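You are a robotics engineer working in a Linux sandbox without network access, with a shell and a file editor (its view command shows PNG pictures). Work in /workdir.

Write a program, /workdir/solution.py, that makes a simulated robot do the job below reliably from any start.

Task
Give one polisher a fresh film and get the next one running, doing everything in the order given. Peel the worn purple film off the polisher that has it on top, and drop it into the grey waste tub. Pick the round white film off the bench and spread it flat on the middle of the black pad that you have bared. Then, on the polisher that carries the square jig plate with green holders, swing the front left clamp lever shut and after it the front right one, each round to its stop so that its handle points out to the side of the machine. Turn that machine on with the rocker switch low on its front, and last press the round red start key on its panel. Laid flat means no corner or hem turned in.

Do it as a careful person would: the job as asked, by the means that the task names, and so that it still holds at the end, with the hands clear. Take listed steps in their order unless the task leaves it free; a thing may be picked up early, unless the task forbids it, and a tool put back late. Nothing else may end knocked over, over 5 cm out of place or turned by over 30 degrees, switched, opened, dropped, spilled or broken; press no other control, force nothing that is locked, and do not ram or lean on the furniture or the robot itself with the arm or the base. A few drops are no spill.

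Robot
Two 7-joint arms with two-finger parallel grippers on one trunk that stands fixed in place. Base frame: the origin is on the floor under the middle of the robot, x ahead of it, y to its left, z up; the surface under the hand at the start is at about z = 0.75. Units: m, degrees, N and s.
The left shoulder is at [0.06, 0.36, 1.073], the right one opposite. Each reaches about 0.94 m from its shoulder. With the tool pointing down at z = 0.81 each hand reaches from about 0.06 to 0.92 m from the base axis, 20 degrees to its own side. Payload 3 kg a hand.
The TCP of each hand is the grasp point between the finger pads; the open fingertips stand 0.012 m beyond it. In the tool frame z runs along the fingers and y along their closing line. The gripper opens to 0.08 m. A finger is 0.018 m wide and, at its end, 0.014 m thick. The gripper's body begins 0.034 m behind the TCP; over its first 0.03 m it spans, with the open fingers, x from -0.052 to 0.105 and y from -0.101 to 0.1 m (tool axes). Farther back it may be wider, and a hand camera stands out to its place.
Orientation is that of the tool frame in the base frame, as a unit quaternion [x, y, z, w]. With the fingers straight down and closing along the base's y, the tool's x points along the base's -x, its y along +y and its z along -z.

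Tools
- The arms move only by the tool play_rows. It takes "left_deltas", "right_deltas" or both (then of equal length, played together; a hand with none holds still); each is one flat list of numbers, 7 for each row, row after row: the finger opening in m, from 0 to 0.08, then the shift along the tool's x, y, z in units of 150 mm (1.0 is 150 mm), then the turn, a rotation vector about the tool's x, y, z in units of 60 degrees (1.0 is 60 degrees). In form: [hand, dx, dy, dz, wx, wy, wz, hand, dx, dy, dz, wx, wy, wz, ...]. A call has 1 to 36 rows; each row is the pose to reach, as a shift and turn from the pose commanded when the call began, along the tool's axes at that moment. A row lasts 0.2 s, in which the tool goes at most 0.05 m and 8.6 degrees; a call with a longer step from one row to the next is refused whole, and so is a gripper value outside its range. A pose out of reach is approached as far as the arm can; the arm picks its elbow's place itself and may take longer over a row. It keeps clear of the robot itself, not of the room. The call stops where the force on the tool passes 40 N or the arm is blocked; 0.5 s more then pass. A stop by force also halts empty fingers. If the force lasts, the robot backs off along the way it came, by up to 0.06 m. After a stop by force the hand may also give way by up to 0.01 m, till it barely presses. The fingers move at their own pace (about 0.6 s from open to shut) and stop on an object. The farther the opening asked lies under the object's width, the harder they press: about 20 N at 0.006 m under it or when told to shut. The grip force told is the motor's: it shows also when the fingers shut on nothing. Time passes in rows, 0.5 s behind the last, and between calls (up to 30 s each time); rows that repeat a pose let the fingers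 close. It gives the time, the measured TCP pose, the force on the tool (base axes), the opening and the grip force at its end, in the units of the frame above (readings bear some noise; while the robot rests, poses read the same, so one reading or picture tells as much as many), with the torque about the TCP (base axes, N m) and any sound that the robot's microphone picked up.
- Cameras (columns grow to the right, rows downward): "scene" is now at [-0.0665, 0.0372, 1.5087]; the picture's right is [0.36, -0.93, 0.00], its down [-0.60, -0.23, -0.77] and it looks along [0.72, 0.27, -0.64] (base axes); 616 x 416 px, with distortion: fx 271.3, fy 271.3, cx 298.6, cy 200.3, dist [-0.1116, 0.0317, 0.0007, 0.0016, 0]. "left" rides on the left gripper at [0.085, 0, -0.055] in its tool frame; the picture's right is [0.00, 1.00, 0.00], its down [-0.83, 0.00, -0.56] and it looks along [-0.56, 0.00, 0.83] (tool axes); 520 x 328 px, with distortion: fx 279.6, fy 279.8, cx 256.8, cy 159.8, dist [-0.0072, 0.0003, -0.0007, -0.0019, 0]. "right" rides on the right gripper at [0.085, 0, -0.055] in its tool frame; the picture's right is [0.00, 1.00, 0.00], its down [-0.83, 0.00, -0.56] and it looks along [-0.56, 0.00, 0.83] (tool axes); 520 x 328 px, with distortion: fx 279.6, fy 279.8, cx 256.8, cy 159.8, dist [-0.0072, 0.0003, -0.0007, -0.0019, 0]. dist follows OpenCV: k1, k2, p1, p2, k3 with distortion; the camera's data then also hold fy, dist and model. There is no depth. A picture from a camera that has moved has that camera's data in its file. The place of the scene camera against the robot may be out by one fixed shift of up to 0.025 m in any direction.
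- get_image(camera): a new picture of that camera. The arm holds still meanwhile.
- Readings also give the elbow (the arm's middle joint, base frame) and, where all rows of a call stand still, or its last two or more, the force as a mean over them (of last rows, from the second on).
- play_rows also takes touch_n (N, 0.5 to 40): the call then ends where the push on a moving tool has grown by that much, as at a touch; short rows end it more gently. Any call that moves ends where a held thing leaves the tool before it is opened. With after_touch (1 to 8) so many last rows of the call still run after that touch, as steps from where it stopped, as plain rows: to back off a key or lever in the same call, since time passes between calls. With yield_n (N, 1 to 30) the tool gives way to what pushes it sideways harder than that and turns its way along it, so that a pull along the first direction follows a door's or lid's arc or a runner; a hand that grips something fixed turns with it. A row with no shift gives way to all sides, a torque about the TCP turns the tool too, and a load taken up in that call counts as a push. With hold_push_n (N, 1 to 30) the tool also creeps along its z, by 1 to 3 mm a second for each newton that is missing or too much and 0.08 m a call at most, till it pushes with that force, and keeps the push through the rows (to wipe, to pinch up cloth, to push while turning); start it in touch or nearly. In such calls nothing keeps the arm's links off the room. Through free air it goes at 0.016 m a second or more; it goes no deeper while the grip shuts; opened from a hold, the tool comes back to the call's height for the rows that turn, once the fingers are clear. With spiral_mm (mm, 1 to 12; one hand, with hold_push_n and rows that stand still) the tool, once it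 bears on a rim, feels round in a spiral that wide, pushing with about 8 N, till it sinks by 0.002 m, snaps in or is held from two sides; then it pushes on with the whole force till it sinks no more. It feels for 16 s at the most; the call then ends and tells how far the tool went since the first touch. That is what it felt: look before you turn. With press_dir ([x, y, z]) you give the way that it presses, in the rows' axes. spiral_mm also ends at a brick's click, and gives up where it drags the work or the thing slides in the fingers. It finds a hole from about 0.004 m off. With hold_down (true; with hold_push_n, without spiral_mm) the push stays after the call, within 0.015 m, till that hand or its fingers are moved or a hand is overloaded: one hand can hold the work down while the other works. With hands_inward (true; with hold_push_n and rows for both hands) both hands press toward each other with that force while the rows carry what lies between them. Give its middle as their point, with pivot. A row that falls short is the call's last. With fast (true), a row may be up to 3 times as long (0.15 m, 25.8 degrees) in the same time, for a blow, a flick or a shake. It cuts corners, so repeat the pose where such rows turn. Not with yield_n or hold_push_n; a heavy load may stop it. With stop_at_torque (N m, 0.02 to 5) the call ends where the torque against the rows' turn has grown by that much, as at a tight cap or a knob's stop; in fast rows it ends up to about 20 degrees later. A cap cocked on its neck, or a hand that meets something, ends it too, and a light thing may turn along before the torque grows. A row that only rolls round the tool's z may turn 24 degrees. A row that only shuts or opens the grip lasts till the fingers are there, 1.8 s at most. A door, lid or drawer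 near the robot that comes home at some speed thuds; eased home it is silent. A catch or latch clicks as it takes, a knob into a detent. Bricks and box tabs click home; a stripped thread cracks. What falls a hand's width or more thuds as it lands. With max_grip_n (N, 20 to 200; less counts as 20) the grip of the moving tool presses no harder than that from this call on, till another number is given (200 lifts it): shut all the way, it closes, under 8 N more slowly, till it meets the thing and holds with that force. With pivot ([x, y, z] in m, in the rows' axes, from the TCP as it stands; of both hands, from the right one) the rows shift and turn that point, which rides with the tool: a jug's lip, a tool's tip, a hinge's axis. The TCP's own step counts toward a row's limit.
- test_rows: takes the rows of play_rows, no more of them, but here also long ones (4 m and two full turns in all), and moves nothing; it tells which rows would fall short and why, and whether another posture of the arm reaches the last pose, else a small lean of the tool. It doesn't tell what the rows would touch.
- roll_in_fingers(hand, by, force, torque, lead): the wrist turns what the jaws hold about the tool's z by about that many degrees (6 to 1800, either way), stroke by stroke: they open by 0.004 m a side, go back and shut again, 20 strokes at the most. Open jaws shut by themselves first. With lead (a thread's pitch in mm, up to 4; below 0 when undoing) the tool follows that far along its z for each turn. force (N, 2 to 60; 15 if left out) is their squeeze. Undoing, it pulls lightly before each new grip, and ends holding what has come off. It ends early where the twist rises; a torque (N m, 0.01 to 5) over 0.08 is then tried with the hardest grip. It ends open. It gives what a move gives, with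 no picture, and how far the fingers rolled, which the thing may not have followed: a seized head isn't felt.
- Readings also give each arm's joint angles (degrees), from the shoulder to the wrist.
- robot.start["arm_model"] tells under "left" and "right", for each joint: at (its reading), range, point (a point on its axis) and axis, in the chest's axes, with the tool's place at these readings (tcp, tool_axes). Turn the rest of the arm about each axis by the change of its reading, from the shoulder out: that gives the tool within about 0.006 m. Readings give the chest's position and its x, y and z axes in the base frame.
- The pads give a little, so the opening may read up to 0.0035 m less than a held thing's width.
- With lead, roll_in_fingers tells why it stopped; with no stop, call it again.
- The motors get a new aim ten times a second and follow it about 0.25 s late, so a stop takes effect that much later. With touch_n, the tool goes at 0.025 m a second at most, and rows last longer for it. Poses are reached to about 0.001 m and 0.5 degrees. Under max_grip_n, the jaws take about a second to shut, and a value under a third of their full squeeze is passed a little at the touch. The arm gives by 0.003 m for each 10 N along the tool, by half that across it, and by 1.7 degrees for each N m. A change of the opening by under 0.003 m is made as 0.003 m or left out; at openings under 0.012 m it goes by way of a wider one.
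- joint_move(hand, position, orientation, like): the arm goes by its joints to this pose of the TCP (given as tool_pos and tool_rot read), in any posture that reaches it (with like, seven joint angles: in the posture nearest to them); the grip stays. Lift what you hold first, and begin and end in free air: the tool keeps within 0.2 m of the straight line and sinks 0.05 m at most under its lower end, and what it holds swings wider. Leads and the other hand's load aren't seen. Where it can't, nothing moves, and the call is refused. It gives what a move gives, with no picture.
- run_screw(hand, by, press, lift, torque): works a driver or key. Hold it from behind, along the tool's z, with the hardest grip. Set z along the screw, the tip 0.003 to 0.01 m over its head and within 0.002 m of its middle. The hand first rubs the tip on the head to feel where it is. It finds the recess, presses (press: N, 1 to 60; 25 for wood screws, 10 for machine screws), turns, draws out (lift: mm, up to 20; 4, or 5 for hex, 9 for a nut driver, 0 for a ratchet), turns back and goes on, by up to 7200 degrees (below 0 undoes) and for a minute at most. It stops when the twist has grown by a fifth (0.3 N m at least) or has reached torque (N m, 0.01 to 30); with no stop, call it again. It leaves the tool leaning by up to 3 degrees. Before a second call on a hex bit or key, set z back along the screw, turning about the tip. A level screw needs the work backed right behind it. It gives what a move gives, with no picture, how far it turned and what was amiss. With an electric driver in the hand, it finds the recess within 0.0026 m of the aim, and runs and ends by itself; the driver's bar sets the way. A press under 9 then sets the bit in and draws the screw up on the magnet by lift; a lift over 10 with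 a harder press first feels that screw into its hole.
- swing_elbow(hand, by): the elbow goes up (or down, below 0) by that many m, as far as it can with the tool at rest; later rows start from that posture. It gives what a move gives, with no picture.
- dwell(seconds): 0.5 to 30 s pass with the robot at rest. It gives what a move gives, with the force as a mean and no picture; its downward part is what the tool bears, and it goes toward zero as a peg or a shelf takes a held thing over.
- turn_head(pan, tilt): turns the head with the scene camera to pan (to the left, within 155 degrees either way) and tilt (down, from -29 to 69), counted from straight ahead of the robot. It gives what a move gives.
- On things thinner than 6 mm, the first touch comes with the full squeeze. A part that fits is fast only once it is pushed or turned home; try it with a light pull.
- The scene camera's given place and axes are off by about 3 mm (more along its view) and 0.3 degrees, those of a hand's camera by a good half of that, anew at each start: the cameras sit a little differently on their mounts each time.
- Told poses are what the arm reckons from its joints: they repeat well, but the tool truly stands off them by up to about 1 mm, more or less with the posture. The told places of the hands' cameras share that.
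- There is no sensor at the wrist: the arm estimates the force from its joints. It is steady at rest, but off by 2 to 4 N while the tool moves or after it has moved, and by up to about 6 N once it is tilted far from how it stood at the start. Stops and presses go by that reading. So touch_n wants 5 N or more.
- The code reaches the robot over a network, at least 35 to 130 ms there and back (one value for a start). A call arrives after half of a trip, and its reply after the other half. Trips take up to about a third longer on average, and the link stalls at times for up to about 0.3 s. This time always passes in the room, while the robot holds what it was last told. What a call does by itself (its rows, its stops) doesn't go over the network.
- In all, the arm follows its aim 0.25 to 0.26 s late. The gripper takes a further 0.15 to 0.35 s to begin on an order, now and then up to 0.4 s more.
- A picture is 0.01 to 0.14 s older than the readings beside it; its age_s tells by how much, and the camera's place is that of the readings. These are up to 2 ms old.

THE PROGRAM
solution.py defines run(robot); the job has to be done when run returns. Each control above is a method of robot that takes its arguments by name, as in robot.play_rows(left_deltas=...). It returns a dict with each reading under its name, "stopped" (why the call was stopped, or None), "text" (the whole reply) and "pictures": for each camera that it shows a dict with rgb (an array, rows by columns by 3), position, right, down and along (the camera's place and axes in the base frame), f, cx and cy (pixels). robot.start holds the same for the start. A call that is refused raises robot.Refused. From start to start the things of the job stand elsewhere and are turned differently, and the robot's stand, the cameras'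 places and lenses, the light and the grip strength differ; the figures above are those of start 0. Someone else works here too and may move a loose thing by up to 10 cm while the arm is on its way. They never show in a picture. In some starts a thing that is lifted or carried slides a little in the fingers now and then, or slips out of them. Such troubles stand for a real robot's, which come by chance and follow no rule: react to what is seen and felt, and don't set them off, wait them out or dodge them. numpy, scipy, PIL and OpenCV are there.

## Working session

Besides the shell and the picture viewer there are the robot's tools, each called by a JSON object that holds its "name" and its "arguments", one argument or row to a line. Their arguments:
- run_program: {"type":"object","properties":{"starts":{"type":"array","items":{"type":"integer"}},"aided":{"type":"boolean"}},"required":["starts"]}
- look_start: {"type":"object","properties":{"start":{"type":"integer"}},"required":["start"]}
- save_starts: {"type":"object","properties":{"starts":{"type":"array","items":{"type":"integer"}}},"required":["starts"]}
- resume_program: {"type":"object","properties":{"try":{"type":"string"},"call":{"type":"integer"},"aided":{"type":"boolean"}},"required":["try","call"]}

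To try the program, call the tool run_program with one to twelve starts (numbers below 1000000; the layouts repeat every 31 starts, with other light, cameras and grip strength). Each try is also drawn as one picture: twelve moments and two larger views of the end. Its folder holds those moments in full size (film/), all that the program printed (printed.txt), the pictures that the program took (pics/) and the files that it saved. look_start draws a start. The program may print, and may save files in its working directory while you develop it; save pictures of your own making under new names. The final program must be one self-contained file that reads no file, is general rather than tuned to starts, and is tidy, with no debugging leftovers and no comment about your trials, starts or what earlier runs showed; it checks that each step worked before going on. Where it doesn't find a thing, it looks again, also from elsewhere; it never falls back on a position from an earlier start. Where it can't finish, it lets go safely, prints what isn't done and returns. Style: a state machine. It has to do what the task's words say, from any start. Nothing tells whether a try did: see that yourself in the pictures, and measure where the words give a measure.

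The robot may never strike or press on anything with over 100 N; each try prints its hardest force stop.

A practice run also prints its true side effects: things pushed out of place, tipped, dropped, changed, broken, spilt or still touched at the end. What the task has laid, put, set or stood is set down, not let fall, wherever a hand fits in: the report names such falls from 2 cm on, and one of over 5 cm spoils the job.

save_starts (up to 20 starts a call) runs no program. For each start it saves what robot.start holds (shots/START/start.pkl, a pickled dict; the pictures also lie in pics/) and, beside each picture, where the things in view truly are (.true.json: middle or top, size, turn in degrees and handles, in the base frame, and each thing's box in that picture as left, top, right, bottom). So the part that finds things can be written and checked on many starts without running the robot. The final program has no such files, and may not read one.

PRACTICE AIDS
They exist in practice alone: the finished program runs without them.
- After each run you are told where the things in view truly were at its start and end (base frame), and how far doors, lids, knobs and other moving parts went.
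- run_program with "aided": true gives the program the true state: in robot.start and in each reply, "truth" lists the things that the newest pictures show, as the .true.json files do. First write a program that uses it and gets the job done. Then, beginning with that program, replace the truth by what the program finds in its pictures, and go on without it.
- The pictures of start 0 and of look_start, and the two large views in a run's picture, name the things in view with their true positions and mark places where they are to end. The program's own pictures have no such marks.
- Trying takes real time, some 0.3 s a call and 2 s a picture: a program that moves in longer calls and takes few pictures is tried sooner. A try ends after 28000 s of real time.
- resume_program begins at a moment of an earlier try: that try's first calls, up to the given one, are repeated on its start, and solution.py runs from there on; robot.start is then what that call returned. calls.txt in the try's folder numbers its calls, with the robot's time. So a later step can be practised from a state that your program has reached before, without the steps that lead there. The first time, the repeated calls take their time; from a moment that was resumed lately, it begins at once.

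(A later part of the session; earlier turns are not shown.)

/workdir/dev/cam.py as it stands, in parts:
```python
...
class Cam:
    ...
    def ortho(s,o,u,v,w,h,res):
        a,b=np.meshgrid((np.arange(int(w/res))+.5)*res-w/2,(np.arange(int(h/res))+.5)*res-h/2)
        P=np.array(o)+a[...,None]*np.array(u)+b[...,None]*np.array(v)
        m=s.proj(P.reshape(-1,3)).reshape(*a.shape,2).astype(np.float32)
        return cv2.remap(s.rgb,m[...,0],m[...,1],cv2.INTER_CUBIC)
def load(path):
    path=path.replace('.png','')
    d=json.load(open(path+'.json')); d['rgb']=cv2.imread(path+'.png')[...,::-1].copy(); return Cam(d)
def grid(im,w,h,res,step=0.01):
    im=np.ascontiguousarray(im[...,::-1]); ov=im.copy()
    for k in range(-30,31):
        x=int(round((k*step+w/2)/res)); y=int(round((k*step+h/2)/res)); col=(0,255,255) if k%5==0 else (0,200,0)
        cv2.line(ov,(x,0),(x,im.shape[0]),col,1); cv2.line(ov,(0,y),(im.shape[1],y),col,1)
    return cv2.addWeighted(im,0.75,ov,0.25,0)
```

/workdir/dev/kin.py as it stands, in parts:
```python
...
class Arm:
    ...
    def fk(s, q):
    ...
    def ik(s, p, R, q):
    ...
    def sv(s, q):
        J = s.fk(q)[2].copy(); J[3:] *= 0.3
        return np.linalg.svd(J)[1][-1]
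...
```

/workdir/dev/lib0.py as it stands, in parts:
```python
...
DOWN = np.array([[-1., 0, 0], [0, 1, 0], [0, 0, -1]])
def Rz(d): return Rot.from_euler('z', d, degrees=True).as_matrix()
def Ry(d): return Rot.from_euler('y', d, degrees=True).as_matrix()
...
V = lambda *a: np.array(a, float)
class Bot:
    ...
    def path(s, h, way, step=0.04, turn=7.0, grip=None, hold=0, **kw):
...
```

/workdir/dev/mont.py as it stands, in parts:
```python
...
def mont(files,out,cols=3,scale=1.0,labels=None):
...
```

View /workdir/dev/m1.png

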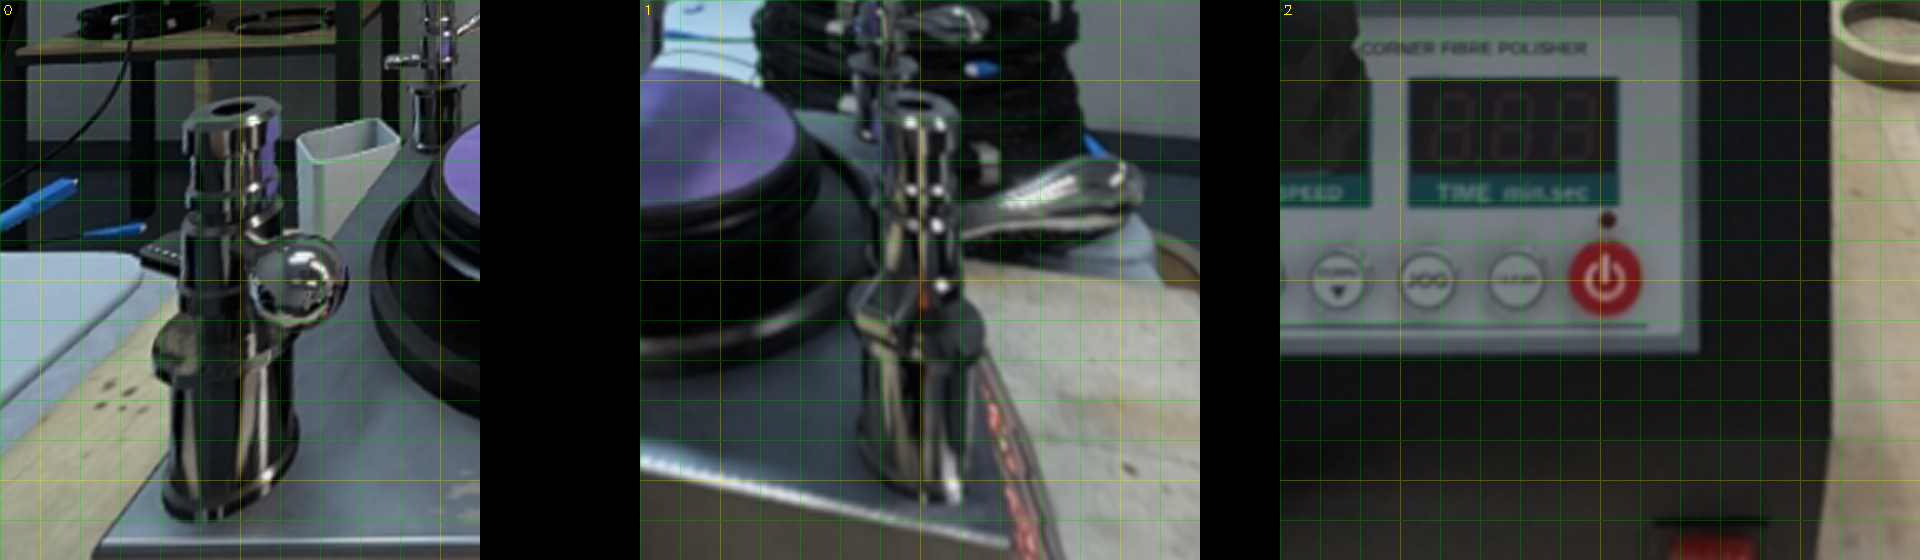

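```bash
cd /workdir; cat > dev/t2.py <<'E'
import sys; sys.path.insert(0,'dev')
from kin import *
from lib0 import Rz,Ry,DOWN,V
np.set_printoptions(precision=2, suppress=True, linewidth=200)
st = pickle.load(open('shots/12/start.pkl', 'rb')); A = Arm(st, 'right'); rng=np.random.default_rng(0)
for sw in [(0.389,-0.102),(0.439,-0.152),(0.539,-0.202),(0.639,-0.152)]:
    for name,lean,yaw,roll in [('up',55,0,180),('up',55,25,180),('up',55,45,180),('near',33,0,0)]:
        R=Rz(yaw)@Ry(-lean)@DOWN@Rz(roll); p=V(sw[0]-0.02,sw[1]-0.02,0.785); sols=[]
        for k in range(40):
            q=A.ik(p,R,rng.uniform(A.lim[:,0],A.lim[:,1]))
            if q is None: continue
            P=A.fk(q)[3]; m=np.degrees(np.minimum(q-A.lim[:,0],A.lim[:,1]-q)).min()
            if P[3][2]>0.95 and P[3][1]<-0.25 and q[1]>-0.6: sols.append((min(m/150,A.sv(q)),m,q,P))
        sols.sort(key=lambda s:-s[0])
        for s in sols[:2]: print(sw,name,yaw,np.degrees(s[2]).round(0),'margin %.0f sv %.3f'%(s[1],A.sv(s[2])),'elbow',s[3][3],'wrist',s[3][4])
        if not sols: print(sw,name,yaw,'none')
E
time python3 dev/t2.py
```

```text
(0.389, -0.102) up 0 [   5.   23.   41.  158. -129.   64.  -15.] margin 16 sv 0.120 elbow [ 0.24 -0.29  1.34] wrist [ 0.25 -0.14  0.97]
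(0.389, -0.102) up 0 [  -7.   28.   50.  159. -131.   69.  -19.] margin 15 sv 0.109 elbow [ 0.26 -0.32  1.33] wrist [ 0.25 -0.15  0.97]
(0.389, -0.102) up 25 none
(0.389, -0.102) up 45 none
(0.389, -0.102) near 0 [ -56.   81.   71.  161. -137.   86.  111.] margin 8 sv 0.126 elbow [ 0.3  -0.58  1.09] wrist [ 0.28 -0.2   0.98]
(0.389, -0.102) near 0 [ -52.   72.   72.  160. -133.   79.  116.] margin 3 sv 0.132 elbow [ 0.31 -0.56  1.14] wrist [ 0.29 -0.2   0.98]
(0.439, -0.152) up 0 [ 153.  -33. -126.  159. -145.   67.  -26.] margin 11 sv 0.109 elbow [ 0.28 -0.4   1.31] wrist [ 0.29 -0.21  0.97]
(0.439, -0.152) up 0 [ -55.   66.   62.  162. -161.   84.  -55.] margin 3 sv 0.119 elbow [ 0.29 -0.57  1.17] wrist [ 0.28 -0.24  0.94]
(0.439, -0.152) up 25 none
(0.439, -0.152) up 45 [  8.  18.  12. 157. 155.  48.  -1.] margin 9 sv 0.121 elbow [ 0.23 -0.32  1.35] wrist [ 0.34 -0.26  0.98]
(0.439, -0.152) up 45 [-34.  28.  46. 155. 156.  41. -20.] margin 8 sv 0.109 elbow [ 0.26 -0.42  1.33] wrist [ 0.35 -0.28  0.97]
(0.439, -0.152) near 0 [ -75.   96.   66.  161. -148.   87.   89.] margin 3 sv 0.121 elbow [ 0.22 -0.64  1.01] wrist [ 0.31 -0.26  0.96]
(0.439, -0.152) near 0 [ -75.   96.   66.  161. -148.   87.   89.] margin 3 sv 0.121 elbow [ 0.22 -0.64  1.01] wrist [ 0.31 -0.26  0.96]
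(0.539, -0.202) up 0 [  -1.   24.   19.  145. -155.   47.  -14.] margin 9 sv 0.125 elbow [ 0.26 -0.34  1.33] wrist [ 0.4  -0.24  0.97]
(0.539, -0.202) up 0 [  24.   23.   -3.  144. -155.   43.   -5.] margin 9 sv 0.118 elbow [ 0.24 -0.28  1.33] wrist [ 0.4  -0.23  0.98]
(0.539, -0.202) up 25 none
(0.539, -0.202) up 45 [ 24.  24. -13. 144. 139.  48.  15.] margin 25 sv 0.125 elbow [ 0.25 -0.29  1.33] wrist [ 0.42 -0.29  0.97]
(0.539, -0.202) up 45 [ 16.  24.  -5. 144. 138.  46.  12.] margin 26 sv 0.122 elbow [ 0.26 -0.31  1.33] wrist [ 0.42 -0.29  0.97]
(0.539, -0.202) near 0 [ -75.   91.   70.  147. -140.   73.   82.] margin 8 sv 0.149 elbow [ 0.21 -0.65  1.04] wrist [ 0.4  -0.31  0.95]
(0.539, -0.202) near 0 [ -48.   42.   56.  141. -130.   36.  116.] margin 3 sv 0.107 elbow [ 0.27 -0.5   1.28] wrist [ 0.44 -0.3   0.98]
(0.639, -0.152) up 0 [   9.   33.   11.  125. -148.   37.  -21.] margin 16 sv 0.110 elbow [ 0.3  -0.31  1.29] wrist [ 0.5  -0.2   0.97]
(0.639, -0.152) up 0 [ -23.   42.   41.  127. -149.   47.  -39.] margin 15 sv 0.129 elbow [ 0.32 -0.41  1.26] wrist [ 0.49 -0.23  0.96]
(0.639, -0.152) up 25 none
(0.639, -0.152) up 45 [ 10.  33.   5. 123. 136.  35.  17.] margin 28 sv 0.103 elbow [ 0.3  -0.31  1.29] wrist [ 0.51 -0.24  0.97]
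(0.639, -0.152) up 45 [-32.  49.  46. 117. 145.  16. -18.] margin 19 sv 0.084 elbow [ 0.33 -0.46  1.24] wrist [ 0.55 -0.28  0.97]
(0.639, -0.152) near 0 [ -59.   96.   75.  128. -136.   73.   78.] margin 3 sv 0.164 elbow [ 0.29 -0.59  1.02] wrist [ 0.49 -0.26  0.95]
real	0m11.855s
user	0m11.801s
sys	0m0.072s
```

```bash
cd /workdir; cat > dev/t1.py <<'E'
import sys; sys.path.insert(0,'dev')
from cam import *; from mont import mont
ims=[]
c=load('runs/004_start0/pics/007_right'); tcp=np.array([0.7634,0.4186,1.0322])
for dy in (-0.095,0):
    ims.append(grid(c.ortho(tcp+[0,dy,0.08],[1,0,0],[0,0,-1],0.26,0.24,0.0005),0.26,0.24,0.0005))
c=load('shots/4/pics/000_scene'); tcp=np.array([0.4693,-0.1244,1.2913])
ims.append(grid(c.ortho(tcp+[-0.03,0,0.08],[0,-1,0],[0,0,-1],0.26,0.24,0.0005),0.26,0.24,0.0005))
mont(ims,'dev/m1.png',3,1)
E
python3 dev/t1.py
```

```text
(no output)
```

View /workdir/dev/m1.png

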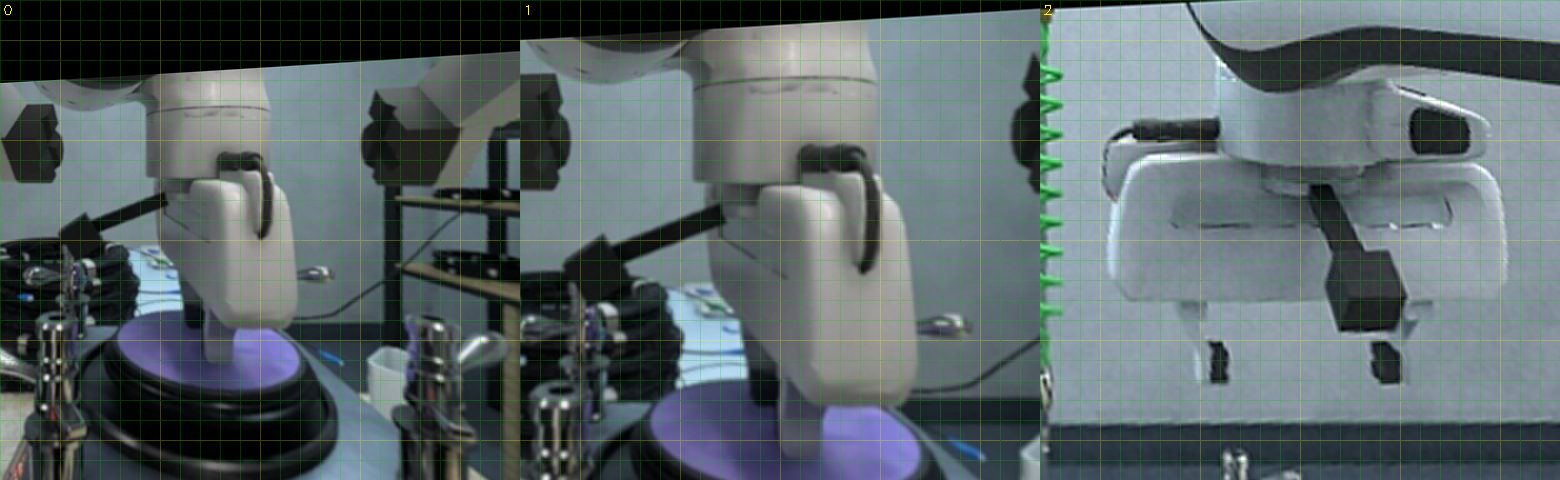

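```bash
cd /workdir; ls; ls dev runs; cat dev/lib0.py; cat dev/kin.py; cat dev/cam.py; cat dev/mk.py; cat dev/mont.py
```

```text
dev
pics
runs
shots
solution.py
start0
dev:
cam.py
e1.py
e2.py
e3.py
e4.py
e5.py
e6.py
e7.py
e8.py
kin.py
lib0.py
m1.png
m2.png
mk.py
mont.py
summ.py
t1.py
t2.py

runs:
003_start0
004_start0
005_start0
006_start0
007_start0
007_start1
007_start4
007_start6
007_start7
007_start9
008_start12
009_start12
010_start12
import numpy as np, cv2, json
from scipy.spatial.transform import Rotation as Rot

DOWN = np.array([[-1., 0, 0], [0, 1, 0], [0, 0, -1]])
def Rz(d): return Rot.from_euler('z', d, degrees=True).as_matrix()
def Ry(d): return Rot.from_euler('y', d, degrees=True).as_matrix()
def Rx(d): return Rot.from_euler('x', d, degrees=True).as_matrix()
V = lambda *a: np.array(a, float)

class Bot:
    def __init__(s, robot):
        s.r = robot; s.last = robot.start; s.truth = {}
        s.grip = {h: robot.start[h + '_finger_gap'] for h in ('left', 'right')}
        s.note(robot.start)
    def note(s, rep):
        if 'left_tool_pos' in rep: s.last = rep
        if rep.get('truth'): s.lasttruth = rep['truth']
        return rep
    def pose(s, h):
        return np.array(s.last[h + '_tool_pos']), Rot.from_quat(s.last[h + '_tool_rot']).as_matrix()
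    def show(s, h, tag=''):
        r = s.last
        print(tag, 't=%.1f' % r['clock'], h, r[h + '_tool_pos'], 'F', r[h + '_ft_force'], 'T', r[h + '_ft_torque'], 'gap', r[h + '_finger_gap'], 'gf', r[h + '_gripper_force'], 'stop', r['stopped'], 'q', r[h+'_joint angles'])
    def rows(s, h, poses):
        p0, R0 = s.pose(h); out = []
        for p, R, g in poses:
            out += [float(np.clip(g, 0, 0.08))] + list(R0.T @ (p - p0) / 0.15) + list(Rot.from_matrix(R0.T @ R).as_rotvec(degrees=True) / 60)
        return [float(x) for x in out]
    def path(s, h, way, step=0.04, turn=7.0, grip=None, hold=0, **kw):
        p, R = s.pose(h); poses = []
        g = s.grip[h] if grip is None else grip
        s.grip[h] = g
        for w in way:
            q, Q = w[0], (R if w[1] is None else w[1])
            q = p if q is None else np.array(q, float)
            rv = Rot.from_matrix(R.T @ Q).as_rotvec()
            n = max(1, int(np.ceil(max(np.linalg.norm(q - p) / step, np.degrees(np.linalg.norm(rv)) / turn))))
            for k in range(1, n + 1):
                poses.append((p + (q - p) * k / n, R @ Rot.from_rotvec(rv * k / n).as_matrix(), g))
            p, R = q, Q
        poses += [poses[-1]] * hold
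        while poses:
            rep = s.note(s.r.play_rows(**{h + '_deltas': s.rows(h, poses[:36])}, **kw)); poses = poses[36:]
            if rep['stopped']: break
        return rep
    def move(s, h, p=None, R=None, **kw): return s.path(h, [(p, R)], **kw)
    def pic(s, c):
        rep = s.r.get_image(camera=c); s.note(rep); return rep['pictures'][c]
    def things(s, name):
        return [t for t in s.lasttruth if t['name'] == name]

def look_pose(target, dist, pitch=0, yaw=0):
    """TCP pose so that the hand camera looks at target from dist; tool = DOWN pitched about y, then yawed"""
    R = Rz(yaw) @ Ry(pitch) @ DOWN
    along = R @ V(-0.5617, 0, 0.8274)
    cam = np.array(target) - along * dist
    return cam - R @ V(0.085, 0, -0.055), R
import numpy as np, pickle
from scipy.spatial.transform import Rotation as Rot
class Arm:
    def __init__(s, start, hand):
        m = start['arm_model'][hand]
        C = np.array(start['chest axes']).T; c = np.array(start['chest position'])
        s.q0 = np.radians(m['at']); s.lim = np.radians(m['range'])
        s.pt = np.array(m['point']) @ C.T + c; s.ax = np.array(m['axis']) @ C.T
        s.ax /= np.linalg.norm(s.ax, axis=1)[:, None]
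        s.tcp = C @ np.array(m['tcp']) + c; s.R = Rot.from_matrix(C @ np.array(m['tool_axes']).T).as_matrix()
    def fk(s, q):
        R = np.eye(3); t = np.zeros(3); P = []; A = []
        for i in range(7):
            P.append(R @ s.pt[i] + t); A.append(R @ s.ax[i])
            Ri = Rot.from_rotvec(s.ax[i] * (q[i] - s.q0[i])).as_matrix()
            t = t + R @ (s.pt[i] - Ri @ s.pt[i]); R = R @ Ri
        p = R @ s.tcp + t; P = np.array(P); A = np.array(A)
        J = np.vstack([np.cross(A, p - P).T, A.T])
        return p, R @ s.R, J, P
    def ik(s, p, R, q):
        q = q.copy()
        for it in range(80):
            a, A, J, P = s.fk(q)
            e = np.r_[p - a, 0.3*Rot.from_matrix(R @ A.T).as_rotvec()]
            if np.linalg.norm(e) < 2e-4: return q
            J = J.copy(); J[3:] *= 0.3
            d = J.T @ np.linalg.solve(J @ J.T + 1e-4 * np.eye(6), e)
            q = np.clip(q + d * min(1, 0.3 / np.abs(d).max()), s.lim[:, 0] + 0.05, s.lim[:, 1] - 0.05)
    def sv(s, q):
        J = s.fk(q)[2].copy(); J[3:] *= 0.3
        return np.linalg.svd(J)[1][-1]
if __name__ == '__main__':
    np.set_printoptions(precision=2, suppress=True, linewidth=200)
    st = pickle.load(open('shots/12/start.pkl', 'rb')); A = Arm(st, 'left')
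    for q in ([-3.6, 18.4, -1.2, 157.2, 5.2, 4.3, -9.9], [2.6, 15.6, 0.2, 165.1, 3.8, -0.8, -1.0], [-2.9, 26.5, -1.4, 138.5, 2.4, 14.9, -6.4],[-2.6, 30.1, -2.9, 81.9, 1.6, 67.8, -5.7]):
        p, R, J, P = A.fk(np.radians(q)); print(np.round(p,4).tolist(), 'sv %.3f' % A.sv(np.radians(q)), P[3], P[4])
    DOWN = np.diag([-1., 1, -1]); rng = np.random.default_rng(0)
    for tgt in [(0.29,0.45),(0.34,0.4),(0.39,0.4),(0.44,0.35)]:
        print(tgt); sols = []
        for k in range(250):
            q = A.ik(np.array([*tgt, 0.763]), DOWN, rng.uniform(A.lim[:, 0], A.lim[:, 1]))
            if q is not None and A.fk(q)[3][3][2]>1.0: sols.append(q)
        sols.sort(key=lambda q: A.fk(q)[3][3][1])
        for q in sols[::max(1,len(sols)//9)]:
            p, R, J, P = A.fk(q); print('  ', np.degrees(q).round(0), 'sv %.3f' % A.sv(q), 'elbow', P[3], 'wrist', P[4])
import numpy as np, cv2, json
class Cam:
    def __init__(s, d):
        s.d=d; s.c=np.array(d['position'],float); s.R=np.array([d['right'],d['down'],d['along']],float)
        u,_,vt=np.linalg.svd(s.R); s.R=u@vt
        s.K=np.array([[d['f'],0,d['cx']],[0,d.get('fy',d['f']),d['cy']],[0,0,1.]]); s.dist=np.array(d.get('dist',np.zeros(5)),float)
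        s.rgb=d.get('rgb')
    def proj(s,P):
        P=np.atleast_2d(P).astype(float); Q=(P-s.c)@s.R.T
        return cv2.projectPoints(Q.reshape(-1,1,3),np.zeros(3),np.zeros(3),s.K,s.dist)[0].reshape(-1,2)
    def rays(s,uv):
        n=cv2.undistortPoints(np.atleast_2d(uv).astype(float).reshape(-1,1,2),s.K,s.dist).reshape(-1,2)
        return np.c_[n,np.ones(len(n))]@s.R
    def plane(s,uv,p0,n=(0,0,1)):
        r=s.rays(uv); n=np.array(n,float); p0=np.array([0,0,p0]) if np.isscalar(p0) else np.array(p0)
        return s.c+r*((p0-s.c)@n/(r@n))[:,None]
    def ortho(s,o,u,v,w,h,res):
        a,b=np.meshgrid((np.arange(int(w/res))+.5)*res-w/2,(np.arange(int(h/res))+.5)*res-h/2)
        P=np.array(o)+a[...,None]*np.array(u)+b[...,None]*np.array(v)
        m=s.proj(P.reshape(-1,3)).reshape(*a.shape,2).astype(np.float32)
        return cv2.remap(s.rgb,m[...,0],m[...,1],cv2.INTER_CUBIC)
def load(path):
    path=path.replace('.png','')
    d=json.load(open(path+'.json')); d['rgb']=cv2.imread(path+'.png')[...,::-1].copy(); return Cam(d)
def grid(im,w,h,res,step=0.01):
    im=np.ascontiguousarray(im[...,::-1]); ov=im.copy()
    for k in range(-30,31):
        x=int(round((k*step+w/2)/res)); y=int(round((k*step+h/2)/res)); col=(0,255,255) if k%5==0 else (0,200,0)
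        cv2.line(ov,(x,0),(x,im.shape[0]),col,1); cv2.line(ov,(0,y),(im.shape[1],y),col,1)
    return cv2.addWeighted(im,0.75,ov,0.25,0)
import sys, pickle, glob
ids={}
for f in glob.glob('/workdir/shots/*/start.pkl'):
    st=pickle.load(open(f,'rb')); ids[tuple(st['left_tool_pos'])]=int(f.split('/')[-2])
src=''.join(open(f).read()+'\n' for f in sys.argv[1:])
src+='\nSTART_IDS=%r\ndef start_id(robot):\n    p=np.array(robot.start["left_tool_pos"])\n    return min(START_IDS.items(), key=lambda kv: np.linalg.norm(np.array(kv[0])-p))[1]\n'%ids
open('/workdir/solution.py','w').write(src)
import sys, cv2, numpy as np
def mont(files,out,cols=3,scale=1.0,labels=None):
    ims=[cv2.imread(f) if isinstance(f,str) else f for f in files]
    ims=[cv2.resize(i,None,fx=scale,fy=scale,interpolation=cv2.INTER_CUBIC if scale>1 else cv2.INTER_AREA) for i in ims]
    h=max(i.shape[0] for i in ims); w=max(i.shape[1] for i in ims)
    rows=(len(ims)+cols-1)//cols
    M=np.zeros((rows*h,cols*w,3),np.uint8)
    for k,i in enumerate(ims):
        r,c=divmod(k,cols); M[r*h:r*h+i.shape[0],c*w:c*w+i.shape[1]]=i
        lab=labels[k] if labels else (files[k][-28:] if isinstance(files[k],str) else str(k))
        cv2.putText(M,lab,(c*w+3,r*h+14),cv2.FONT_HERSHEY_SIMPLEX,0.45,(0,255,255),1)
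    cv2.imwrite(out,M)
if __name__=='__main__':
    mont(sys.argv[4:],sys.argv[1],int(sys.argv[2]),float(sys.argv[3]))
```

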